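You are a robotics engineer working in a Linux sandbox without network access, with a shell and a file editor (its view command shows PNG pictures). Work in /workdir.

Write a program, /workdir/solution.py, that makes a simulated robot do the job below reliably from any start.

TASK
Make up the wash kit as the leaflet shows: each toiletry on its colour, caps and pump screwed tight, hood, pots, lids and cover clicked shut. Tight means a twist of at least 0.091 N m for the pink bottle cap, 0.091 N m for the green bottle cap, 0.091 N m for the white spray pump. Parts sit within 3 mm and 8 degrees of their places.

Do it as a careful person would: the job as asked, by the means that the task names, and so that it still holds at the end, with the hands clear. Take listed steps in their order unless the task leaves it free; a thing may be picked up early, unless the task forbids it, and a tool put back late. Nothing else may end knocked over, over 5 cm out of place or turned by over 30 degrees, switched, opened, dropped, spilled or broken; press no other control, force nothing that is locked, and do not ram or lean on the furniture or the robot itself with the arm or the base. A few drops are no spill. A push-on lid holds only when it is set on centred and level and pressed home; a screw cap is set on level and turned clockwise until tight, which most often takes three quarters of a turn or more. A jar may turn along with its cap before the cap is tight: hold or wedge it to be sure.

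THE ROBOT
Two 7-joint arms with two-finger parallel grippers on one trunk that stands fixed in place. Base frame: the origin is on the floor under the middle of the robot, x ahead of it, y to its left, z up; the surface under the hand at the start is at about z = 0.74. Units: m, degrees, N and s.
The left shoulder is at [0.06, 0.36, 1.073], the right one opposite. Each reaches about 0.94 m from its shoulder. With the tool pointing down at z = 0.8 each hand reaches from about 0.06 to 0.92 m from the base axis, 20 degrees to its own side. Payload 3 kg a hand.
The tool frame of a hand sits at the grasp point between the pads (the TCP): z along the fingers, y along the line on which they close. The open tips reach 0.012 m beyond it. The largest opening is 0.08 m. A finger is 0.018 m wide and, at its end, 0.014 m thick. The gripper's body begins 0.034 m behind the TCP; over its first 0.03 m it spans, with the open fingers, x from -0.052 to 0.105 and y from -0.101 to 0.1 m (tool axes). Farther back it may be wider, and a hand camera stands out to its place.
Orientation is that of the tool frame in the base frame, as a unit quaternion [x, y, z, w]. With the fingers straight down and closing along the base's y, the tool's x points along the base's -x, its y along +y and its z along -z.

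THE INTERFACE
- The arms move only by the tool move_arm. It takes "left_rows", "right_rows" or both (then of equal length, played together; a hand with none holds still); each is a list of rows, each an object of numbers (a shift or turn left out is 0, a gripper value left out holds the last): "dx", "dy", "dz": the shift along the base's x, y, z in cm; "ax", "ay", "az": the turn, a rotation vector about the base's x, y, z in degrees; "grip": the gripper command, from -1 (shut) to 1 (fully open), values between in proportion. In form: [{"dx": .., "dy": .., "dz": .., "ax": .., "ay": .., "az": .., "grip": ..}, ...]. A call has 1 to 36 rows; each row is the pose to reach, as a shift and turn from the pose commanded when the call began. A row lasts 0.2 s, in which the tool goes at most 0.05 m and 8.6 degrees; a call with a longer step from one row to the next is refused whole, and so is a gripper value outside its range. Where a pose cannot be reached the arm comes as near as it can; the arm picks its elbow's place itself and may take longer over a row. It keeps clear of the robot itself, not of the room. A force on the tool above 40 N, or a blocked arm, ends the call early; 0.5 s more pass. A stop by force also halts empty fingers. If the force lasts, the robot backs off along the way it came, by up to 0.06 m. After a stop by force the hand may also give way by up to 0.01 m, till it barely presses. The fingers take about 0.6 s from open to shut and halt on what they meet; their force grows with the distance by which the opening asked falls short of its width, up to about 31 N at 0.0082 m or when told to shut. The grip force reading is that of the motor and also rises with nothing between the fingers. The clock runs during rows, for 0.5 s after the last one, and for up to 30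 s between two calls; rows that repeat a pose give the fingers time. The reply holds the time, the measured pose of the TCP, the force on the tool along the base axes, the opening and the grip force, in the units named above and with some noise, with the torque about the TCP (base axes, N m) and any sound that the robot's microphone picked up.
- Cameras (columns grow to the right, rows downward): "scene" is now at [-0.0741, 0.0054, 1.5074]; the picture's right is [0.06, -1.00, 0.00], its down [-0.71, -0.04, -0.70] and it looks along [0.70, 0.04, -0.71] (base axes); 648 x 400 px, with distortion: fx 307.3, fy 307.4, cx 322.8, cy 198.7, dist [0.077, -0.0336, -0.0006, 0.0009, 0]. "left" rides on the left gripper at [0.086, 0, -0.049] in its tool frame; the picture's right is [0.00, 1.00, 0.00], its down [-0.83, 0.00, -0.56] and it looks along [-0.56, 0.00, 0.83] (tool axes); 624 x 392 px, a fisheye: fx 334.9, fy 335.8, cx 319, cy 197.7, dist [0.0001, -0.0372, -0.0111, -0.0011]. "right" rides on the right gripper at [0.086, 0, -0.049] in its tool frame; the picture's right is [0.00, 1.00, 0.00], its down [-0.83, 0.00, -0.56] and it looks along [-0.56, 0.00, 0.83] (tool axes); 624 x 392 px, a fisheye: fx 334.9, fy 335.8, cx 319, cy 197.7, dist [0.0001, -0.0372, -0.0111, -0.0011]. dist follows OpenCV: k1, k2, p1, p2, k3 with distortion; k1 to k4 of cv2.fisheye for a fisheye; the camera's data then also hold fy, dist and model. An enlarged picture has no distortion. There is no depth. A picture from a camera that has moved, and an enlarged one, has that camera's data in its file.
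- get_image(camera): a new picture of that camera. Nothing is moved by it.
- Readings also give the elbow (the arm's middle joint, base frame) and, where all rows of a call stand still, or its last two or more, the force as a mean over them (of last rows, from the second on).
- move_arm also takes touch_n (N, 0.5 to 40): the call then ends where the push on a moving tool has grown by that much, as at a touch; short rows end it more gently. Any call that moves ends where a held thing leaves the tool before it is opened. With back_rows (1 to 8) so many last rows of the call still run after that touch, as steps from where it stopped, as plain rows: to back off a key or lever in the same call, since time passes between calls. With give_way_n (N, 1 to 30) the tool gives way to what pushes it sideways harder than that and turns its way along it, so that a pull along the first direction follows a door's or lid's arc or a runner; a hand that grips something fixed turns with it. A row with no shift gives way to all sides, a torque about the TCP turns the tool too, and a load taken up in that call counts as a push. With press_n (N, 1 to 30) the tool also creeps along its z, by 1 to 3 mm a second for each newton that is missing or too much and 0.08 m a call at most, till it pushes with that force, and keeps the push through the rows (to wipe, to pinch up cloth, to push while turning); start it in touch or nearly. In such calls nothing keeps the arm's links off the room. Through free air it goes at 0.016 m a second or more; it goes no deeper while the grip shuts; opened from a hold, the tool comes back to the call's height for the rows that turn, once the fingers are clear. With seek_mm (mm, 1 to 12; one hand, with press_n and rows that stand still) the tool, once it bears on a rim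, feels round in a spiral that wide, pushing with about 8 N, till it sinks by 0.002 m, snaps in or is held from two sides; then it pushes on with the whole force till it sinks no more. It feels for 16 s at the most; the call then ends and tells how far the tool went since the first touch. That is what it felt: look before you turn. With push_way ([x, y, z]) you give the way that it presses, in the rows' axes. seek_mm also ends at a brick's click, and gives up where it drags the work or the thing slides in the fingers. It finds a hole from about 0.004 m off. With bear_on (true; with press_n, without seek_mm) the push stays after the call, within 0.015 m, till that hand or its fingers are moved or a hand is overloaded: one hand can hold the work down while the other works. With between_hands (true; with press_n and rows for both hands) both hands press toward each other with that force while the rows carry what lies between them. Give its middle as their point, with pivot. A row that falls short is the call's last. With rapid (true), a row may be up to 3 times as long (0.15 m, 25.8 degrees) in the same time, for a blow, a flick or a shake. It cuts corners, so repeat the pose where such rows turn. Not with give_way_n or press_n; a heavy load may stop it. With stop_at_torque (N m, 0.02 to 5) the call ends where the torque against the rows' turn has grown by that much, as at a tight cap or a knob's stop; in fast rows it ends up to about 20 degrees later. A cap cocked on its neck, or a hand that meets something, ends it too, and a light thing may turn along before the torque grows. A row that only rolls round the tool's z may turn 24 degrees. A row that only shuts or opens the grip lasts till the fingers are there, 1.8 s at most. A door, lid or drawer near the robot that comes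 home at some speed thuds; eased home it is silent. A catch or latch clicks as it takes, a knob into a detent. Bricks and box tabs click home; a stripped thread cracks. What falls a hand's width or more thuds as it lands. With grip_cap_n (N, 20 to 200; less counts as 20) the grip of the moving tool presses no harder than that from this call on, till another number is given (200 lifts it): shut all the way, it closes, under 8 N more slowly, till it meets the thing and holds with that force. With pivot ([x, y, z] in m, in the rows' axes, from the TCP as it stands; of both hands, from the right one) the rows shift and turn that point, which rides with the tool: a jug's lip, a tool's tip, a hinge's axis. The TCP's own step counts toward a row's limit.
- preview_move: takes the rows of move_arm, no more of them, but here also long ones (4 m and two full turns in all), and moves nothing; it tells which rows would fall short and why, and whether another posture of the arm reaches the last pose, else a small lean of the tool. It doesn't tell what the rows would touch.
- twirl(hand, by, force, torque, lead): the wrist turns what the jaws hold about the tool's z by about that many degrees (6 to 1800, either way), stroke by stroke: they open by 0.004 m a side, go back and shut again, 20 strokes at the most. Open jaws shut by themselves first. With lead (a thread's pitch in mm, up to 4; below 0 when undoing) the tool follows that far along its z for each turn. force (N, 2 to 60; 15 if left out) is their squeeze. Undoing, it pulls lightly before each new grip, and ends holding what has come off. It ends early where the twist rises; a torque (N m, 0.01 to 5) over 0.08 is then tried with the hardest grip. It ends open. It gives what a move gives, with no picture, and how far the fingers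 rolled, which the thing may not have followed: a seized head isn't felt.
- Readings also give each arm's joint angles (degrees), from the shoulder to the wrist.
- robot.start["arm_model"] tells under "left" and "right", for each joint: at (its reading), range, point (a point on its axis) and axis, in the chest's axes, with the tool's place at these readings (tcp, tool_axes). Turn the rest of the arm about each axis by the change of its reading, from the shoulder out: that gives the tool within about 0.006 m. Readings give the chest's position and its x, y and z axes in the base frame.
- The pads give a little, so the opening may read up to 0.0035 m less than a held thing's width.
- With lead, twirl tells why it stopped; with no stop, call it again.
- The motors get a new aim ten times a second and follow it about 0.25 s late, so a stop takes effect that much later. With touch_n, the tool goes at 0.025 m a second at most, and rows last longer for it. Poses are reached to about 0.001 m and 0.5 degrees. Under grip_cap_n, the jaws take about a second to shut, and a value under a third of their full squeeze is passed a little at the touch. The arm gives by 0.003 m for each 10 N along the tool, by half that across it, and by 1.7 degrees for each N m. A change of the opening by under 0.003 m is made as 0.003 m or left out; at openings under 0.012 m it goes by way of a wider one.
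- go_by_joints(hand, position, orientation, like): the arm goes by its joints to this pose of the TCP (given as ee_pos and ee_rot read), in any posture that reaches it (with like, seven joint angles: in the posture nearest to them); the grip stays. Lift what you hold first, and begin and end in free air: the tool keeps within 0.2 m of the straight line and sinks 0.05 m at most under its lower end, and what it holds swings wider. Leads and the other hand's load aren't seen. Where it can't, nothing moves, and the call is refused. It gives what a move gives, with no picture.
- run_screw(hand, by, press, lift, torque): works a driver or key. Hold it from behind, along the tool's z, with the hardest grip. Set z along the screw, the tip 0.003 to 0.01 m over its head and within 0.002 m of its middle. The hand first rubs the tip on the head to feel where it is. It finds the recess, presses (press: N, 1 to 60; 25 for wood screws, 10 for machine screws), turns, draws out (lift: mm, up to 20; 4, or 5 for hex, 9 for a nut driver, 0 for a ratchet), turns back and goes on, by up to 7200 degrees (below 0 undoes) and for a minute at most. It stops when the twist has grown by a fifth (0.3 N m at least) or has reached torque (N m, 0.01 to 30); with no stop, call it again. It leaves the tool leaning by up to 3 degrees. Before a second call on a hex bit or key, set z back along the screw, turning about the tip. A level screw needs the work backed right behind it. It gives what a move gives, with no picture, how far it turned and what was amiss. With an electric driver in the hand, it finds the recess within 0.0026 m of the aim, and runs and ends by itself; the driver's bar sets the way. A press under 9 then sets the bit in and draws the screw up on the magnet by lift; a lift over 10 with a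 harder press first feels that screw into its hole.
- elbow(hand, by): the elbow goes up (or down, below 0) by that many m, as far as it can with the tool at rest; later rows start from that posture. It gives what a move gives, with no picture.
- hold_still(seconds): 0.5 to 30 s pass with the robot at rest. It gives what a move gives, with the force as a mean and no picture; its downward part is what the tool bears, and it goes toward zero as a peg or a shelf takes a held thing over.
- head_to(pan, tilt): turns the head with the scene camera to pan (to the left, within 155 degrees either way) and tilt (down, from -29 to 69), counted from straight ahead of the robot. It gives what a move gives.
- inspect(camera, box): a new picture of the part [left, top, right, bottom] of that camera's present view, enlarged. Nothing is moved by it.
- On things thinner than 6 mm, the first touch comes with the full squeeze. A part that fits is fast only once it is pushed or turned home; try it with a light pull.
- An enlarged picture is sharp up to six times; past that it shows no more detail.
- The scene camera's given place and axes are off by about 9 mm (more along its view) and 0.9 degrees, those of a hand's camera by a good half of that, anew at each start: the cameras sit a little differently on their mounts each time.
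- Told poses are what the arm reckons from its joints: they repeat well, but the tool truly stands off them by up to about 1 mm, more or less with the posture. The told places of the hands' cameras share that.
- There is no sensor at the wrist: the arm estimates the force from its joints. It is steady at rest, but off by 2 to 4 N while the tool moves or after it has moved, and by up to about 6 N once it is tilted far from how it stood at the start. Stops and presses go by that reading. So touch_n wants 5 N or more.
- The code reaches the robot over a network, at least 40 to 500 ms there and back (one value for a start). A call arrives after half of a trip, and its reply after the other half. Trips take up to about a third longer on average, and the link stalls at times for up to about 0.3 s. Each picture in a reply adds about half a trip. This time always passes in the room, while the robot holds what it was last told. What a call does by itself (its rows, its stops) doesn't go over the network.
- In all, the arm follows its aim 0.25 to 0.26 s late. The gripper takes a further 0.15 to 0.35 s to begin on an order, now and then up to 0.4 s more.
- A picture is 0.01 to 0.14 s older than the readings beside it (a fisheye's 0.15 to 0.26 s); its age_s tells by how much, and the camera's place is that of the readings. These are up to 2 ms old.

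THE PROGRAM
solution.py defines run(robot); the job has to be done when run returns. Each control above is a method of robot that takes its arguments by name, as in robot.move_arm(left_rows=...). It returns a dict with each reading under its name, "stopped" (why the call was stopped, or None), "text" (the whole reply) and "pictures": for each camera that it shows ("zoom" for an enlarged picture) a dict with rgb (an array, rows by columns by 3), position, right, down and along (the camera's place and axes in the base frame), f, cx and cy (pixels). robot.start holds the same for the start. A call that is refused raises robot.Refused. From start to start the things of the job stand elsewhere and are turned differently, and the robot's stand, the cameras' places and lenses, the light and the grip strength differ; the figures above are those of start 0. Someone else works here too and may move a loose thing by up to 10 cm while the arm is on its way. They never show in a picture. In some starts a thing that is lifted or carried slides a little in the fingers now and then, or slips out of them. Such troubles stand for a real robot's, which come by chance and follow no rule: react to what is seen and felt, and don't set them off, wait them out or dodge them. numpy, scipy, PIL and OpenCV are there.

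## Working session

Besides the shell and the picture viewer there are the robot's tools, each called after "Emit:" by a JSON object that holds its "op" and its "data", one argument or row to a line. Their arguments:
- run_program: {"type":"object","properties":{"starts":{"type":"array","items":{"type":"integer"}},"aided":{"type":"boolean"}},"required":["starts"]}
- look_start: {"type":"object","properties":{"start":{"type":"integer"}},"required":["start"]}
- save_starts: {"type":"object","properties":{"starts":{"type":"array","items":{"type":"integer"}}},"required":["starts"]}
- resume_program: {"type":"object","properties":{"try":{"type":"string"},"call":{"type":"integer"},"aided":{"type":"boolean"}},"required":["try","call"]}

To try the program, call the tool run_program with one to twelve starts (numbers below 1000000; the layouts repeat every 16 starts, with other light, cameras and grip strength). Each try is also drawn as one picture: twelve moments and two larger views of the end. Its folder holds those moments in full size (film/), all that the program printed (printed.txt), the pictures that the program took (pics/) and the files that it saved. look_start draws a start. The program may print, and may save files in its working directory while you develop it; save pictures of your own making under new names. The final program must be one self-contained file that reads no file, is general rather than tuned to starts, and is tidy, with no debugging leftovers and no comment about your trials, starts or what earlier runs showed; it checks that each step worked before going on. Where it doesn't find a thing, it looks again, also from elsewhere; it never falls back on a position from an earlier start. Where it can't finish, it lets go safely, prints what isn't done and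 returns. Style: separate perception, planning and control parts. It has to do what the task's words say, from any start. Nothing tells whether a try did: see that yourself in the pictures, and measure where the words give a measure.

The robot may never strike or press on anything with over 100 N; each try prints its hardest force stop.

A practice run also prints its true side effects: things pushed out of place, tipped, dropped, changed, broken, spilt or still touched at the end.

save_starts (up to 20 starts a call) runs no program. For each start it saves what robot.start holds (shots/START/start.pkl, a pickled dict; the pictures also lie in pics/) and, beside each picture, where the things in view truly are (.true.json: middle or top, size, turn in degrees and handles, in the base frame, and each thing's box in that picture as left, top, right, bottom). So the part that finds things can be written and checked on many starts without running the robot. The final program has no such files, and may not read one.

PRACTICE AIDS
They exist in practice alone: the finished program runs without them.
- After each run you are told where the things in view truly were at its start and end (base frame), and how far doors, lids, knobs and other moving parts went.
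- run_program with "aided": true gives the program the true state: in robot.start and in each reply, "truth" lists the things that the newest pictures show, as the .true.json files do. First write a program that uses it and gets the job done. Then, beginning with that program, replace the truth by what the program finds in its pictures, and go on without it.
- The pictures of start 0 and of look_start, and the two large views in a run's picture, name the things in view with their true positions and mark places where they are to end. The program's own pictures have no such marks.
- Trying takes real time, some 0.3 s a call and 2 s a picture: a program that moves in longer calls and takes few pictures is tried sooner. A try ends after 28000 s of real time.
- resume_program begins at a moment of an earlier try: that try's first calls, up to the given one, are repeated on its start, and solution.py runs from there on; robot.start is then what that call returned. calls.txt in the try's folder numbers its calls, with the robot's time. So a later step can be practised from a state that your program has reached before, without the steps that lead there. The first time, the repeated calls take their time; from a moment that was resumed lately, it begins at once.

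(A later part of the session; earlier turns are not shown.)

Emit:
{"op": "run_program", "data": {
  "starts": [178,179,180,181,182,183,184,185,186,187,188,189]
}}

```text
start 178: the program ran to its end; ended at 1531 s after 836 calls; force stops 0; side effects: none; picture: runs/063_start178/film.png
truly, at the start (base frame, m): grey wash case middle [0.689, 0.006, 0.752], turned -99.0 degrees; long divider middle [0.852, 0.287, 0.757], turned -94.0 degrees; short divider middle [0.812, 0.29, 0.757], turned -94.0 degrees; short divider middle [0.772, 0.293, 0.757], turned -94.0 degrees; pink travel bottle middle [0.728, 0.141, 0.777], turned -83.0 degrees; white bottle nozzle middle [0.722, -0.203, 0.756], turned -105.0 degrees; green travel bottle middle [0.676, 0.212, 0.777], turned -51.0 degrees; white bottle nozzle middle [0.707, -0.259, 0.756], turned -105.0 degrees; blue spray bottle middle [0.679, 0.327, 0.777], turned -93.0 degrees; orange cream pot middle [0.573, 0.167, 0.753], turned -96.0 degrees; yellow soap holder middle [0.573, 0.247, 0.748], turned -81.0 degrees; small soap cake middle [0.601, 0.347, 0.75], turned -92.0 degrees; small black tube middle [0.603, 0.417, 0.784], turned -91.0 degrees; pink bottle cap middle [0.553, -0.208, 0.752], turned -61.0 degrees; green bottle cap middle [0.611, -0.168, 0.752], turned -57.0 degrees; white spray pump middle [0.686, -0.335, 0.795], turned -105.0 degrees
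truly, at the end (base frame, m): grey wash case middle [0.671, 0.002, 0.752], turned -91.0 degrees; long divider middle [0.671, 0.002, 0.753], turned -91.0 degrees; short divider middle [0.671, 0.029, 0.753], turned -1.0 degrees; short divider middle [0.67, -0.025, 0.753], turned -1.0 degrees; pink travel bottle middle [0.699, 0.055, 0.781], turned -92.0 degrees; white bottle nozzle middle [0.699, 0.054, 0.819], turned -105.0 degrees; green travel bottle middle [0.698, 0.001, 0.781], turned -93.0 degrees; white bottle nozzle middle [0.698, 0.0, 0.819], turned -105.0 degrees; blue spray bottle middle [0.696, -0.052, 0.781], turned -90.0 degrees; orange cream pot middle [0.645, 0.057, 0.757], turned -100.0 degrees; yellow soap holder middle [0.644, 0.003, 0.752], turned -92.0 degrees; small soap cake middle [0.644, 0.003, 0.758], turned -5.0 degrees; small black tube middle [0.643, -0.053, 0.788], turned -91.0 degrees; pink bottle cap middle [0.699, 0.055, 0.819], turned -64.0 degrees; green bottle cap middle [0.698, 0.001, 0.819], turned -62.0 degrees; white spray pump middle [0.696, -0.052, 0.797], turned -98.0 degrees
The wash kit is made up.

start 179: the program ran to its end; ended at 1689 s after 858 calls; force stops 0; side effects: none; picture: runs/063_start179/film.png
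truly, at the start (base frame, m): grey wash case middle [0.706, -0.019, 0.752], turned -95.0 degrees; long divider middle [0.852, 0.275, 0.757], turned -85.0 degrees; short divider middle [0.812, 0.271, 0.757], turned -85.0 degrees; short divider middle [0.772, 0.267, 0.757], turned -85.0 degrees; pink travel bottle middle [0.825, 0.11, 0.777], turned -104.0 degrees; white bottle nozzle middle [0.711, -0.228, 0.756], turned -99.0 degrees; green travel bottle middle [0.702, 0.155, 0.777], turned -119.0 degrees; white bottle nozzle middle [0.702, -0.286, 0.756], turned -99.0 degrees; blue spray bottle middle [0.684, 0.319, 0.777], turned -84.0 degrees; orange cream pot middle [0.579, 0.126, 0.753], turned -107.0 degrees; yellow soap holder middle [0.693, 0.244, 0.748], turned -106.0 degrees; small soap cake middle [0.601, 0.325, 0.75], turned -108.0 degrees; small black tube middle [0.571, 0.391, 0.784], turned -86.0 degrees; pink bottle cap middle [0.704, -0.159, 0.752], turned -87.0 degrees; green bottle cap middle [0.634, -0.142, 0.752], turned -81.0 degrees; white spray pump middle [0.69, -0.363, 0.795], turned -99.0 degrees
truly, at the end (base frame, m): grey wash case middle [0.673, 0.004, 0.752], turned -91.0 degrees; long divider middle [0.673, 0.004, 0.753], turned -91.0 degrees; short divider middle [0.673, 0.031, 0.753], turned -1.0 degrees; short divider middle [0.672, -0.023, 0.753], turned -1.0 degrees; pink travel bottle middle [0.702, 0.057, 0.781], turned -90.0 degrees; white bottle nozzle middle [0.702, 0.057, 0.819], turned -115.0 degrees; green travel bottle middle [0.701, 0.004, 0.781], turned -89.0 degrees; white bottle nozzle middle [0.701, 0.004, 0.819], turned -102.0 degrees; blue spray bottle middle [0.699, -0.051, 0.781], turned -90.0 degrees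; orange cream pot middle [0.647, 0.059, 0.757], turned -108.0 degrees; yellow soap holder middle [0.645, 0.003, 0.752], turned 179.0 degrees; small soap cake middle [0.646, 0.004, 0.758], turned -180.0 degrees; small black tube middle [0.646, -0.05, 0.788], turned -90.0 degrees; pink bottle cap middle [0.702, 0.057, 0.819], turned -103.0 degrees; green bottle cap middle [0.701, 0.004, 0.819], turned -84.0 degrees; white spray pump middle [0.699, -0.051, 0.796], turned -102.0 degrees
Setback: there is no way to take the cover.
The wash kit is made up.

start 180: the program ran to its end; ended at 1857 s after 999 calls; force stops 0; side effects: none; picture: runs/063_start180/film.png
truly, at the start (base frame, m): grey wash case middle [0.754, 0.012, 0.752], turned -81.0 degrees; long divider middle [0.854, 0.326, 0.757], turned -98.0 degrees; short divider middle [0.814, 0.331, 0.757], turned -98.0 degrees; short divider middle [0.775, 0.337, 0.757], turned -98.0 degrees; pink travel bottle middle [0.685, 0.146, 0.777], turned -105.0 degrees; white bottle nozzle middle [0.668, -0.227, 0.756], turned -76.0 degrees; green travel bottle middle [0.791, 0.166, 0.777], turned -101.0 degrees; white bottle nozzle middle [0.682, -0.283, 0.756], turned -76.0 degrees; blue spray bottle middle [0.705, 0.263, 0.777], turned -100.0 degrees; orange cream pot middle [0.64, 0.074, 0.753], turned -87.0 degrees; yellow soap holder middle [0.602, 0.223, 0.748], turned -60.0 degrees; small soap cake middle [0.646, 0.334, 0.75], turned -89.0 degrees; small black tube middle [0.551, 0.385, 0.784], turned -71.0 degrees; pink bottle cap middle [0.556, -0.131, 0.752], turned -84.0 degrees; green bottle cap middle [0.564, -0.026, 0.752], turned -78.0 degrees; white spray pump middle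 [0.701, -0.358, 0.795], turned -76.0 degrees
truly, at the end (base frame, m): grey wash case middle [0.671, 0.001, 0.752], turned -91.0 degrees; long divider middle [0.671, 0.001, 0.753], turned -91.0 degrees; short divider middle [0.671, 0.028, 0.753], turned -1.0 degrees; short divider middle [0.671, -0.026, 0.753], turned -1.0 degrees; pink travel bottle middle [0.698, 0.054, 0.781], turned -92.0 degrees; white bottle nozzle middle [0.698, 0.054, 0.819], turned -74.0 degrees; green travel bottle middle [0.698, 0.001, 0.781], turned -91.0 degrees; white bottle nozzle middle [0.697, 0.001, 0.819], turned -9.0 degrees; blue spray bottle middle [0.697, -0.054, 0.781], turned -90.0 degrees; orange cream pot middle [0.644, 0.055, 0.757], turned -118.0 degrees; yellow soap holder middle [0.644, 0.001, 0.752], turned -91.0 degrees; small soap cake middle [0.643, 0.002, 0.758], turned 177.0 degrees; small black tube middle [0.644, -0.053, 0.788], turned -91.0 degrees; pink bottle cap middle [0.698, 0.054, 0.819], turned -83.0 degrees; green bottle cap middle [0.698, 0.001, 0.819], turned -77.0 degrees; white spray pump middle [0.697, -0.054, 0.796], turned -77.0 degrees
Setback: the blue bottle has slipped out of the fingers.
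Setback: the blue bottle has to be stood up.
Setback: the green bottle has slipped out of the fingers.
Setback: the tube is not where it was.
The wash kit is made up.

start 181: the program ran to its end; ended at 1940 s after 1039 calls; force stops 0; side effects: none; picture: runs/063_start181/film.png
truly, at the start (base frame, m): grey wash case middle [0.754, 0.005, 0.752], turned -94.0 degrees; long divider middle [0.854, 0.261, 0.757], turned -94.0 degrees; short divider middle [0.814, 0.264, 0.757], turned -94.0 degrees; short divider middle [0.774, 0.266, 0.757], turned -94.0 degrees; pink travel bottle middle [0.638, 0.065, 0.777], turned -109.0 degrees; white bottle nozzle middle [0.684, -0.207, 0.756], turned -85.0 degrees; green travel bottle middle [0.706, 0.239, 0.777], turned -96.0 degrees; white bottle nozzle middle [0.689, -0.265, 0.756], turned -85.0 degrees; blue spray bottle middle [0.691, 0.332, 0.777], turned -96.0 degrees; orange cream pot middle [0.669, 0.157, 0.753], turned -104.0 degrees; yellow soap holder middle [0.591, 0.235, 0.748], turned -97.0 degrees; small soap cake middle [0.579, 0.325, 0.75], turned -73.0 degrees; small black tube middle [0.657, 0.463, 0.784], turned -43.0 degrees; pink bottle cap middle [0.553, -0.251, 0.752], turned -105.0 degrees; green bottle cap middle [0.638, -0.038, 0.752], turned -87.0 degrees; white spray pump middle [0.696, -0.343, 0.795], turned -85.0 degrees
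truly, at the end (base frame, m): grey wash case middle [0.673, 0.005, 0.752], turned -91.0 degrees; long divider middle [0.673, 0.006, 0.753], turned -91.0 degrees; short divider middle [0.673, 0.033, 0.753], turned -1.0 degrees; short divider middle [0.672, -0.021, 0.753], turned -1.0 degrees; pink travel bottle middle [0.701, 0.058, 0.781], turned -90.0 degrees; white bottle nozzle middle [0.701, 0.058, 0.819], turned -77.0 degrees; green travel bottle middle [0.7, 0.005, 0.781], turned -90.0 degrees; white bottle nozzle middle [0.701, 0.005, 0.819], turned -14.0 degrees; blue spray bottle middle [0.699, -0.049, 0.781], turned -90.0 degrees; orange cream pot middle [0.646, 0.059, 0.757], turned -79.0 degrees; yellow soap holder middle [0.646, 0.004, 0.752], turned -90.0 degrees; small soap cake middle [0.645, 0.004, 0.758], turned 0.0 degrees; small black tube middle [0.645, -0.048, 0.788], turned -91.0 degrees; pink bottle cap middle [0.701, 0.058, 0.819], turned -106.0 degrees; green bottle cap middle [0.7, 0.005, 0.819], turned -90.0 degrees; white spray pump middle [0.699, -0.049, 0.796], turned -86.0 degrees
Setback: the pink bottle has slipped out of the fingers.
Setback: the pink bottle has to be stood up.
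Setback: there is no way to take the pink bottle.
Setback: the pink bottle has to be stood up.
Setback: the long divider has slipped out of the fingers.
Setback: the green bottle has slipped out of the fingers.
The wash kit is made up.

start 182: the program ran to its end; ended at 1779 s after 915 calls; force stops 0; side effects: none; picture: runs/063_start182/film.png
truly, at the start (base frame, m): grey wash case middle [0.756, -0.02, 0.752], turned -72.0 degrees; long divider middle [0.864, 0.257, 0.757], turned -92.0 degrees; short divider middle [0.824, 0.258, 0.757], turned -92.0 degrees; short divider middle [0.784, 0.259, 0.757], turned -92.0 degrees; pink travel bottle middle [0.696, 0.131, 0.777], turned -94.0 degrees; white bottle nozzle middle [0.692, -0.228, 0.756], turned -93.0 degrees; green travel bottle middle [0.69, 0.219, 0.777], turned -82.0 degrees; white bottle nozzle middle [0.688, -0.286, 0.756], turned -93.0 degrees; blue spray bottle middle [0.667, 0.313, 0.777], turned -66.0 degrees; orange cream pot middle [0.563, 0.069, 0.753], turned -84.0 degrees; yellow soap holder middle [0.553, 0.258, 0.748], turned -88.0 degrees; small soap cake middle [0.559, 0.352, 0.75], turned -96.0 degrees; small black tube middle [0.614, 0.399, 0.784], turned -71.0 degrees; pink bottle cap middle [0.559, -0.218, 0.752], turned -129.0 degrees; green bottle cap middle [0.631, -0.158, 0.752], turned -99.0 degrees; white spray pump middle [0.684, -0.364, 0.795], turned -93.0 degrees
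truly, at the end (base frame, m): grey wash case middle [0.673, 0.001, 0.752], turned -90.0 degrees; long divider middle [0.673, 0.001, 0.753], turned -90.0 degrees; short divider middle [0.673, 0.028, 0.753], turned 0.0 degrees; short divider middle [0.672, -0.026, 0.753], turned 0.0 degrees; pink travel bottle middle [0.7, 0.055, 0.781], turned -91.0 degrees; white bottle nozzle middle [0.7, 0.055, 0.819], turned -93.0 degrees; green travel bottle middle [0.7, 0.001, 0.781], turned -90.0 degrees; white bottle nozzle middle [0.7, 0.002, 0.819], turned -103.0 degrees; blue spray bottle middle [0.699, -0.053, 0.781], turned -90.0 degrees; orange cream pot middle [0.646, 0.056, 0.757], turned -86.0 degrees; yellow soap holder middle [0.645, 0.001, 0.752], turned -91.0 degrees; small soap cake middle [0.645, 0.003, 0.758], turned 179.0 degrees; small black tube middle [0.644, -0.053, 0.788], turned -90.0 degrees; pink bottle cap middle [0.7, 0.055, 0.819], turned -147.0 degrees; green bottle cap middle [0.7, 0.001, 0.819], turned -101.0 degrees; white spray pump middle [0.699, -0.053, 0.796], turned -92.0 degrees
Setback: there is no way to take the soap lid.
The wash kit is made up.

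start 183: the program ran to its end; ended at 1701 s after 867 calls; force stops 0; side effects: none; picture: runs/063_start183/film.png
truly, at the start (base frame, m): grey wash case middle [0.696, 0.001, 0.752], turned -109.0 degrees; long divider middle [0.885, 0.318, 0.757], turned -101.0 degrees; short divider middle [0.845, 0.325, 0.757], turned -101.0 degrees; short divider middle [0.806, 0.332, 0.757], turned -101.0 degrees; pink travel bottle middle [0.686, 0.164, 0.777], turned -79.0 degrees; white bottle nozzle middle [0.733, -0.159, 0.756], turned -105.0 degrees; green travel bottle middle [0.714, 0.246, 0.777], turned -102.0 degrees; white bottle nozzle middle [0.718, -0.215, 0.756], turned -105.0 degrees; blue spray bottle middle [0.673, 0.31, 0.777], turned -103.0 degrees; orange cream pot middle [0.569, 0.103, 0.753], turned -102.0 degrees; yellow soap holder middle [0.59, 0.214, 0.748], turned -93.0 degrees; small soap cake middle [0.579, 0.324, 0.75], turned -85.0 degrees; small black tube middle [0.642, 0.459, 0.784], turned -90.0 degrees; pink bottle cap middle [0.596, -0.227, 0.752], turned -55.0 degrees; green bottle cap middle [0.616, -0.16, 0.752], turned -88.0 degrees; white spray pump middle [0.697, -0.29, 0.795], turned -105.0 degrees
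truly, at the end (base frame, m): grey wash case middle [0.671, 0.002, 0.752], turned -91.0 degrees; long divider middle [0.671, 0.002, 0.753], turned -91.0 degrees; short divider middle [0.672, 0.029, 0.753], turned -1.0 degrees; short divider middle [0.67, -0.025, 0.753], turned -1.0 degrees; pink travel bottle middle [0.7, 0.056, 0.781], turned -92.0 degrees; white bottle nozzle middle [0.7, 0.056, 0.819], turned -122.0 degrees; green travel bottle middle [0.698, 0.001, 0.781], turned -93.0 degrees; white bottle nozzle middle [0.698, 0.001, 0.819], turned -109.0 degrees; blue spray bottle middle [0.697, -0.053, 0.781], turned -93.0 degrees; orange cream pot middle [0.646, 0.058, 0.757], turned -105.0 degrees; yellow soap holder middle [0.643, 0.003, 0.752], turned -89.0 degrees; small soap cake middle [0.644, 0.003, 0.758], turned 1.0 degrees; small black tube middle [0.643, -0.052, 0.788], turned -90.0 degrees; pink bottle cap middle [0.7, 0.056, 0.819], turned -57.0 degrees; green bottle cap middle [0.698, 0.001, 0.819], turned -89.0 degrees; white spray pump middle [0.697, -0.053, 0.796], turned -108.0 degrees
The wash kit is made up.

start 184: the program ran to its end; ended at 2056 s after 1023 calls; force stops 0; side effects: none; picture: runs/063_start184/film.png
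truly, at the start (base frame, m): grey wash case middle [0.698, 0.003, 0.752], turned -103.0 degrees; long divider middle [0.902, 0.158, 0.757], turned -89.0 degrees; short divider middle [0.862, 0.157, 0.757], turned -89.0 degrees; short divider middle [0.822, 0.157, 0.757], turned -89.0 degrees; pink travel bottle middle [0.576, 0.06, 0.777], turned -56.0 degrees; white bottle nozzle middle [0.677, -0.235, 0.756], turned -93.0 degrees; green travel bottle middle [0.743, 0.202, 0.777], turned -92.0 degrees; white bottle nozzle middle [0.675, -0.293, 0.756], turned -93.0 degrees; blue spray bottle middle [0.689, 0.329, 0.777], turned -103.0 degrees; orange cream pot middle [0.622, 0.168, 0.753], turned -86.0 degrees; yellow soap holder middle [0.592, 0.262, 0.748], turned -54.0 degrees; small soap cake middle [0.696, 0.27, 0.75], turned -100.0 degrees; small black tube middle [0.569, 0.416, 0.784], turned -97.0 degrees; pink bottle cap middle [0.651, -0.135, 0.752], turned -73.0 degrees; green bottle cap middle [0.564, -0.044, 0.752], turned -59.0 degrees; white spray pump middle [0.671, -0.37, 0.795], turned -93.0 degrees
truly, at the end (base frame, m): grey wash case middle [0.651, 0.002, 0.752], turned -91.0 degrees; long divider middle [0.652, 0.002, 0.753], turned -91.0 degrees; short divider middle [0.651, 0.029, 0.753], turned -1.0 degrees; short divider middle [0.651, -0.025, 0.753], turned -1.0 degrees; pink travel bottle middle [0.679, 0.055, 0.781], turned -92.0 degrees; white bottle nozzle middle [0.679, 0.055, 0.819], turned -93.0 degrees; green travel bottle middle [0.679, 0.002, 0.781], turned -92.0 degrees; white bottle nozzle middle [0.679, 0.001, 0.819], turned -123.0 degrees; blue spray bottle middle [0.677, -0.052, 0.781], turned -91.0 degrees;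 orange cream pot middle [0.624, 0.056, 0.757], turned -87.0 degrees; yellow soap holder middle [0.623, 0.004, 0.752], turned -94.0 degrees; small soap cake middle [0.624, 0.004, 0.758], turned 176.0 degrees; small black tube middle [0.623, -0.052, 0.788], turned -91.0 degrees; pink bottle cap middle [0.679, 0.055, 0.819], turned -74.0 degrees; green bottle cap middle [0.679, 0.002, 0.819], turned -49.0 degrees; white spray pump middle [0.677, -0.052, 0.796], turned -92.0 degrees
Setback: the case is not where it was.
Setback: the second nozzle has slipped out of the fingers.
Setback: there is no way to take the soap lid.
Setback: there is no way to take the soap lid.
Setback: the soap lid has slipped out of the fingers.
Setback: the soap lid does not go home.
The wash kit is made up.

start 185: the program ran to its end; ended at 1989 s after 991 calls; force stops 0; side effects: none; picture: runs/063_start185/film.png
truly, at the start (base frame, m): grey wash case middle [0.775, -0.003, 0.752], turned -63.0 degrees; long divider middle [0.838, 0.251, 0.757], turned -85.0 degrees; short divider middle [0.798, 0.248, 0.757], turned -85.0 degrees; short divider middle [0.758, 0.245, 0.757], turned -85.0 degrees; pink travel bottle middle [0.584, 0.042, 0.777], turned -77.0 degrees; white bottle nozzle middle [0.731, -0.268, 0.756], turned -92.0 degrees; green travel bottle middle [0.671, 0.179, 0.777], turned -94.0 degrees; white bottle nozzle middle [0.729, -0.326, 0.756], turned -92.0 degrees; blue spray bottle middle [0.683, 0.268, 0.777], turned -72.0 degrees; orange cream pot middle [0.586, 0.127, 0.753], turned -118.0 degrees; yellow soap holder middle [0.592, 0.217, 0.748], turned -93.0 degrees; small soap cake middle [0.581, 0.309, 0.75], turned -71.0 degrees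; small black tube middle [0.611, 0.451, 0.784], turned -84.0 degrees; pink bottle cap middle [0.671, -0.153, 0.752], turned -119.0 degrees; green bottle cap middle [0.573, -0.15, 0.752], turned -69.0 degrees; white spray pump middle [0.726, -0.404, 0.795], turned -92.0 degrees
truly, at the end (base frame, m): grey wash case middle [0.673, -0.001, 0.752], turned -97.0 degrees; long divider middle [0.674, -0.001, 0.753], turned -97.0 degrees; short divider middle [0.677, 0.026, 0.753], turned 173.0 degrees; short divider middle [0.67, -0.028, 0.753], turned -8.0 degrees; pink travel bottle middle [0.707, 0.048, 0.781], turned -98.0 degrees; white bottle nozzle middle [0.708, 0.049, 0.819], turned -89.0 degrees; green travel bottle middle [0.7, -0.004, 0.781], turned -96.0 degrees; white bottle nozzle middle [0.7, -0.004, 0.819], turned -133.0 degrees; blue spray bottle middle [0.693, -0.058, 0.781], turned -95.0 degrees; orange cream pot middle [0.652, 0.056, 0.757], turned -124.0 degrees; yellow soap holder middle [0.645, 0.002, 0.752], turned -98.0 degrees; small soap cake middle [0.644, 0.002, 0.758], turned -8.0 degrees; small black tube middle [0.64, -0.051, 0.788], turned -97.0 degrees; pink bottle cap middle [0.707, 0.048, 0.819], turned -128.0 degrees; green bottle cap middle [0.7, -0.004, 0.819], turned -56.0 degrees; white spray pump middle [0.693, -0.058, 0.796], turned 124.0 degrees
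Setback: the green bottle has slipped out of the fingers.
Setback: the second nozzle has slipped out of the fingers.
Setback: the pump has slipped out of the fingers.
Setback: the pump has to be stood up.
Setback: there is no way to take the pump.
Setback: the pump has to be stood up.
Setback: the green cap has slipped out of the fingers.
Setback: the green cap has to be stood up.
The wash kit is made up.

start 186: the program ran to its end; ended at 1780 s after 857 calls; force stops 0; side effects: none; picture: runs/063_start186/film.png
truly, at the start (base frame, m): grey wash case middle [0.737, -0.017, 0.752], turned -88.0 degrees; long divider middle [0.856, 0.237, 0.757], turned -93.0 degrees; short divider middle [0.816, 0.239, 0.757], turned -93.0 degrees; short divider middle [0.776, 0.242, 0.757], turned -93.0 degrees; pink travel bottle middle [0.612, 0.064, 0.777], turned -83.0 degrees; white bottle nozzle middle [0.668, -0.233, 0.756], turned -83.0 degrees; green travel bottle middle [0.69, 0.209, 0.777], turned -94.0 degrees; white bottle nozzle middle [0.675, -0.291, 0.756], turned -83.0 degrees; blue spray bottle middle [0.69, 0.308, 0.777], turned -60.0 degrees; orange cream pot middle [0.622, 0.14, 0.753], turned -80.0 degrees; yellow soap holder middle [0.596, 0.253, 0.748], turned -95.0 degrees; small soap cake middle [0.612, 0.312, 0.75], turned -88.0 degrees; small black tube middle [0.65, 0.461, 0.784], turned -79.0 degrees; pink bottle cap middle [0.65, -0.145, 0.752], turned -52.0 degrees; green bottle cap middle [0.591, -0.045, 0.752], turned -90.0 degrees; white spray pump middle [0.684, -0.368, 0.795], turned -83.0 degrees
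truly, at the end (base frame, m): grey wash case middle [0.673, 0.001, 0.752], turned -84.0 degrees; long divider middle [0.673, 0.001, 0.753], turned -84.0 degrees; short divider middle [0.669, 0.028, 0.753], turned 7.0 degrees; short divider middle [0.675, -0.026, 0.753], turned 6.0 degrees; pink travel bottle middle [0.695, 0.057, 0.781], turned -84.0 degrees; white bottle nozzle middle [0.695, 0.057, 0.819], turned -80.0 degrees; green travel bottle middle [0.699, 0.004, 0.781], turned -85.0 degrees; white bottle nozzle middle [0.699, 0.003, 0.819], turned -96.0 degrees; blue spray bottle middle [0.706, -0.049, 0.781], turned -84.0 degrees; orange cream pot middle [0.639, 0.051, 0.757], turned -104.0 degrees; yellow soap holder middle [0.646, -0.002, 0.752], turned -174.0 degrees; small soap cake middle [0.646, -0.002, 0.758], turned -168.0 degrees; small black tube middle [0.652, -0.054, 0.788], turned -83.0 degrees; pink bottle cap middle [0.695, 0.057, 0.819], turned -49.0 degrees; green bottle cap middle [0.699, 0.004, 0.819], turned -83.0 degrees; white spray pump middle [0.706, -0.049, 0.796], turned -86.0 degrees
The wash kit is made up.

start 187: the program ran to its end; ended at 1801 s after 900 calls; force stops 0; side effects: none; picture: runs/063_start187/film.png
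truly, at the start (base frame, m): grey wash case middle [0.721, 0.02, 0.752], turned -91.0 degrees; long divider middle [0.92, 0.285, 0.757], turned -111.0 degrees; short divider middle [0.882, 0.299, 0.757], turned -111.0 degrees; short divider middle [0.845, 0.313, 0.757], turned -111.0 degrees; pink travel bottle middle [0.587, 0.058, 0.777], turned -77.0 degrees; white bottle nozzle middle [0.691, -0.146, 0.756], turned -92.0 degrees; green travel bottle middle [0.664, 0.173, 0.777], turned -100.0 degrees; white bottle nozzle middle [0.689, -0.204, 0.756], turned -92.0 degrees; blue spray bottle middle [0.706, 0.293, 0.777], turned -103.0 degrees; orange cream pot middle [0.584, 0.161, 0.753], turned -92.0 degrees; yellow soap holder middle [0.569, 0.25, 0.748], turned -87.0 degrees; small soap cake middle [0.588, 0.322, 0.75], turned -134.0 degrees; small black tube middle [0.612, 0.416, 0.784], turned -50.0 degrees; pink bottle cap middle [0.56, -0.252, 0.752], turned -128.0 degrees; green bottle cap middle [0.617, -0.132, 0.752], turned -55.0 degrees; white spray pump middle [0.686, -0.282, 0.795], turned -92.0 degrees
truly, at the end (base frame, m): grey wash case middle [0.672, -0.001, 0.752], turned -97.0 degrees; long divider middle [0.671, -0.001, 0.753], turned -97.0 degrees; short divider middle [0.674, 0.026, 0.753], turned -7.0 degrees; short divider middle [0.667, -0.028, 0.753], turned -8.0 degrees; pink travel bottle middle [0.705, 0.05, 0.781], turned -98.0 degrees; white bottle nozzle middle [0.705, 0.049, 0.819], turned -98.0 degrees; green travel bottle middle [0.699, -0.005, 0.781], turned -99.0 degrees; white bottle nozzle middle [0.699, -0.004, 0.819], turned -20.0 degrees; blue spray bottle middle [0.692, -0.058, 0.781], turned -99.0 degrees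; orange cream pot middle [0.653, 0.055, 0.757], turned -100.0 degrees; yellow soap holder middle [0.645, 0.002, 0.752], turned -97.0 degrees; small soap cake middle [0.588, 0.322, 0.75], turned -134.0 degrees; small black tube middle [0.575, 0.098, 0.784], turned -72.0 degrees; pink bottle cap middle [0.705, 0.05, 0.819], turned -135.0 degrees; green bottle cap middle [0.699, -0.005, 0.819], turned -62.0 degrees; white spray pump middle [0.692, -0.058, 0.796], turned -100.0 degrees
Setback: the case is not where it was.
Setback: the tube is not where it was.
Setback: the left hand fell short.
Setback: the left hand fell short.
Setback: the left hand fell short.
Setback: the left hand fell short.
Setback: the left hand fell short.
Setback: the left hand fell short.
Stopped: the left hand fell short.
Not done: tube, soap, purple pot, soap lid, pot lid, cover.

start 188: the program ran to its end; ended at 1651 s after 883 calls; force stops 0; side effects: none; picture: runs/063_start188/film.png
truly, at the start (base frame, m): grey wash case middle [0.737, -0.024, 0.752], turned -102.0 degrees; long divider middle [0.85, 0.205, 0.757], turned -82.0 degrees; short divider middle [0.81, 0.199, 0.757], turned -82.0 degrees; short divider middle [0.77, 0.193, 0.757], turned -82.0 degrees; pink travel bottle middle [0.572, 0.029, 0.777], turned -89.0 degrees; white bottle nozzle middle [0.69, -0.268, 0.756], turned -89.0 degrees; green travel bottle middle [0.674, 0.231, 0.777], turned -97.0 degrees; white bottle nozzle middle [0.692, -0.326, 0.756], turned -89.0 degrees; blue spray bottle middle [0.771, 0.358, 0.777], turned -64.0 degrees; orange cream pot middle [0.595, 0.148, 0.753], turned -62.0 degrees; yellow soap holder middle [0.601, 0.235, 0.748], turned -79.0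 degrees; small soap cake middle [0.658, 0.305, 0.75], turned -127.0 degrees; small black tube middle [0.618, 0.455, 0.784], turned -86.0 degrees; pink bottle cap middle [0.55, -0.14, 0.752], turned -109.0 degrees; green bottle cap middle [0.625, -0.143, 0.752], turned -82.0 degrees; white spray pump middle [0.693, -0.404, 0.795], turned -89.0 degrees
truly, at the end (base frame, m): grey wash case middle [0.673, 0.002, 0.752], turned -91.0 degrees; long divider middle [0.673, 0.002, 0.753], turned -91.0 degrees; short divider middle [0.673, 0.029, 0.753], turned -1.0 degrees; short divider middle [0.672, -0.025, 0.753], turned -1.0 degrees; pink travel bottle middle [0.701, 0.055, 0.781], turned -92.0 degrees; white bottle nozzle middle [0.7, 0.055, 0.819], turned -77.0 degrees; green travel bottle middle [0.701, 0.001, 0.781], turned -91.0 degrees; white bottle nozzle middle [0.701, 0.001, 0.819], turned -102.0 degrees; blue spray bottle middle [0.699, -0.053, 0.781], turned -91.0 degrees; orange cream pot middle [0.646, 0.055, 0.757], turned -61.0 degrees; yellow soap holder middle [0.645, 0.002, 0.752], turned -90.0 degrees; small soap cake middle [0.645, 0.001, 0.758], turned -1.0 degrees; small black tube middle [0.645, -0.052, 0.788], turned -92.0 degrees; pink bottle cap middle [0.701, 0.055, 0.819], turned -113.0 degrees; green bottle cap middle [0.701, 0.001, 0.819], turned -77.0 degrees; white spray pump middle [0.699, -0.053, 0.796], turned -94.0 degrees
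Setback: there is no way to take the soap lid.
The wash kit is made up.

start 189: the program ran to its end; ended at 1638 s after 885 calls; force stops 0; side effects: none; picture: runs/063_start189/film.png
truly, at the start (base frame, m): grey wash case middle [0.742, -0.008, 0.752], turned -109.0 degrees; long divider middle [0.843, 0.259, 0.757], turned -85.0 degrees; short divider middle [0.803, 0.255, 0.757], turned -85.0 degrees; short divider middle [0.763, 0.251, 0.757], turned -85.0 degrees; pink travel bottle middle [0.66, 0.147, 0.777], turned -94.0 degrees; white bottle nozzle middle [0.699, -0.215, 0.756], turned -96.0 degrees; green travel bottle middle [0.698, 0.224, 0.777], turned -100.0 degrees; white bottle nozzle middle [0.693, -0.273, 0.756], turned -96.0 degrees; blue spray bottle middle [0.673, 0.286, 0.777], turned -91.0 degrees; orange cream pot middle [0.598, 0.158, 0.753], turned -88.0 degrees; yellow soap holder middle [0.572, 0.24, 0.748], turned -81.0 degrees; small soap cake middle [0.574, 0.327, 0.75], turned -97.0 degrees; small black tube middle [0.628, 0.438, 0.784], turned -45.0 degrees; pink bottle cap middle [0.603, -0.248, 0.752], turned -118.0 degrees; green bottle cap middle [0.581, -0.15, 0.752], turned -99.0 degrees; white spray pump middle [0.685, -0.35, 0.795], turned -96.0 degrees
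truly, at the end (base frame, m): grey wash case middle [0.674, 0.002, 0.752], turned -90.0 degrees; long divider middle [0.673, 0.002, 0.753], turned -90.0 degrees; short divider middle [0.673, 0.029, 0.753], turned 0.0 degrees; short divider middle [0.673, -0.025, 0.753], turned 0.0 degrees; pink travel bottle middle [0.7, 0.056, 0.781], turned -91.0 degrees; white bottle nozzle middle [0.701, 0.056, 0.819], turned -77.0 degrees; green travel bottle middle [0.701, 0.002, 0.781], turned -90.0 degrees; white bottle nozzle middle [0.701, 0.002, 0.819], turned -22.0 degrees; blue spray bottle middle [0.701, -0.052, 0.781], turned -90.0 degrees; orange cream pot middle [0.646, 0.056, 0.757], turned -88.0 degrees; yellow soap holder middle [0.646, 0.001, 0.752], turned -91.0 degrees; small soap cake middle [0.647, 0.0, 0.758], turned -3.0 degrees; small black tube middle [0.648, -0.053, 0.788], turned -90.0 degrees; pink bottle cap middle [0.7, 0.056, 0.819], turned -120.0 degrees; green bottle cap middle [0.701, 0.002, 0.819], turned -96.0 degrees; white spray pump middle [0.701, -0.052, 0.796], turned -86.0 degrees
Setback: there is no way to take the second short divider.
The wash kit is made up.
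```

```bash
cd /workdir && cmp solution.py dev/final_e.py && tail -n 150 runs/063_start187/calls.txt | awk '{printf "%s:%s:%s  ", $1,$2,$4} END{print ""}' && ls runs/063_start187/pics | tail -n 70 | tr '\n' ' '
```

```text
751:1485.3:move_arm  752:1489.5:move_arm  753:1489.6:inspect  754:1491.4:move_arm  755:1491.5:inspect  756:1495.2:move_arm  757:1495.3:inspect  758:1499.8:move_arm  759:1500.0:preview_move  760:1503.6:move_arm  761:1503.7:inspect  762:1505.2:move_arm  763:1506.4:move_arm  764:1507.6:move_arm  765:1507.7:inspect  766:1511.9:move_arm  767:1517.4:move_arm  768:1518.5:move_arm  769:1519.8:move_arm  770:1521.0:move_arm  771:1522.2:move_arm  772:1523.4:move_arm  773:1526.0:move_arm  774:1527.3:move_arm  775:1531.9:move_arm  776:1536.5:move_arm  777:1536.6:inspect  778:1541.1:move_arm  779:1545.3:move_arm  780:1545.4:inspect  781:1547.2:move_arm  782:1547.3:inspect  783:1551.0:move_arm  784:1551.1:inspect  785:1555.7:move_arm  786:1555.8:preview_move  787:1559.4:move_arm  788:1559.5:inspect  789:1561.0:move_arm  790:1562.2:move_arm  791:1563.4:move_arm  792:1563.5:inspect  793:1567.7:move_arm  794:1573.0:move_arm  795:1574.2:move_arm  796:1575.4:move_arm  797:1576.6:move_arm  798:1577.8:move_arm  799:1580.7:move_arm  800:1581.7:move_arm  801:1586.6:move_arm  802:1591.2:move_arm  803:1591.3:inspect  804:1595.9:move_arm  805:1600.1:move_arm  806:1600.2:inspect  807:1602.0:move_arm  808:1602.1:inspect  809:1605.8:move_arm  810:1605.9:inspect  811:1610.5:move_arm  812:1610.6:preview_move  813:1614.3:move_arm  814:1614.5:inspect  815:1616.0:move_arm  816:1617.2:move_arm  817:1618.4:move_arm  818:1618.5:inspect  819:1622.8:move_arm  820:1628.3:move_arm  821:1629.5:move_arm  822:1630.7:move_arm  823:1633.4:move_arm  824:1634.6:move_arm  825:1639.4:move_arm  826:1643.8:move_arm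  827:1643.9:inspect  828:1648.5:move_arm  829:1652.7:move_arm  830:1652.8:inspect  831:1654.6:move_arm  832:1654.7:inspect  833:1658.4:move_arm  834:1658.5:inspect  835:1663.1:move_arm  836:1663.2:preview_move  837:1666.6:move_arm  838:1666.7:inspect  839:1668.2:move_arm  840:1669.4:move_arm  841:1670.6:move_arm  842:1670.7:inspect  843:1675.2:move_arm  844:1680.5:move_arm  845:1681.7:move_arm  846:1682.9:move_arm  847:1684.1:move_arm  848:1686.7:move_arm  849:1688.1:move_arm  850:1692.7:move_arm  851:1697.2:move_arm  852:1697.3:inspect  853:1701.9:move_arm  854:1706.1:move_arm  855:1706.2:inspect  856:1707.9:move_arm  857:1708.0:inspect  858:1711.7:move_arm  859:1711.8:inspect  860:1716.4:move_arm  861:1716.5:preview_move  862:1720.3:move_arm  863:1720.4:inspect  864:1721.9:move_arm  865:1723.1:move_arm  866:1724.3:move_arm  867:1724.4:inspect  868:1728.7:move_arm  869:1734.2:move_arm  870:1735.4:move_arm  871:1736.6:move_arm  872:1737.8:move_arm  873:1740.7:move_arm  874:1741.9:move_arm  875:1746.6:move_arm  876:1751.2:move_arm  877:1751.3:inspect  878:1755.9:move_arm  879:1759.9:move_arm  880:1760.0:inspect  881:1761.9:move_arm  882:1762.0:inspect  883:1765.8:move_arm  884:1765.8:inspect  885:1770.4:move_arm  886:1770.5:preview_move  887:1774.3:move_arm  888:1774.4:inspect  889:1775.9:move_arm  890:1777.1:move_arm  891:1778.3:move_arm  892:1778.5:inspect  893:1782.7:move_arm  894:1788.0:move_arm  895:1789.2:move_arm  896:1790.4:move_arm  897:1793.3:move_arm  898:1794.5:move_arm  899:1796.3:move_arm  900:1800.5:move_arm  
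811_zoom.json 811_zoom.png 813_zoom.json 813_zoom.png 815_zoom.json 815_zoom.png 819_zoom.json 819_zoom.png 823_zoom.json 823_zoom.png 836_zoom.json 836_zoom.png 839_zoom.json 839_zoom.png 841_zoom.json 841_zoom.png 843_zoom.json 843_zoom.png 847_zoom.json 847_zoom.png 851_zoom.json 851_zoom.png 862_zoom.json 862_zoom.png 865_zoom.json 865_zoom.png 868_zoom.json 868_zoom.png 870_zoom.json 870_zoom.png 874_zoom.json 874_zoom.png 878_zoom.json 878_zoom.png 887_zoom.json 887_zoom.png 890_zoom.json 890_zoom.png 892_zoom.json 892_zoom.png 894_zoom.json 894_zoom.png 898_zoom.json 898_zoom.png 902_zoom.json 902_zoom.png 913_zoom.json 913_zoom.png 916_zoom.json 916_zoom.png 918_zoom.json 918_zoom.png 920_zoom.json 920_zoom.png 924_zoom.json 924_zoom.png 928_zoom.json 928_zoom.png 938_zoom.json 938_zoom.png 941_zoom.json 941_zoom.png 943_zoom.json 943_zoom.png 945_zoom.json 945_zoom.png 949_zoom.json 949_zoom.png 954_zoom.json 954_zoom.png 
```

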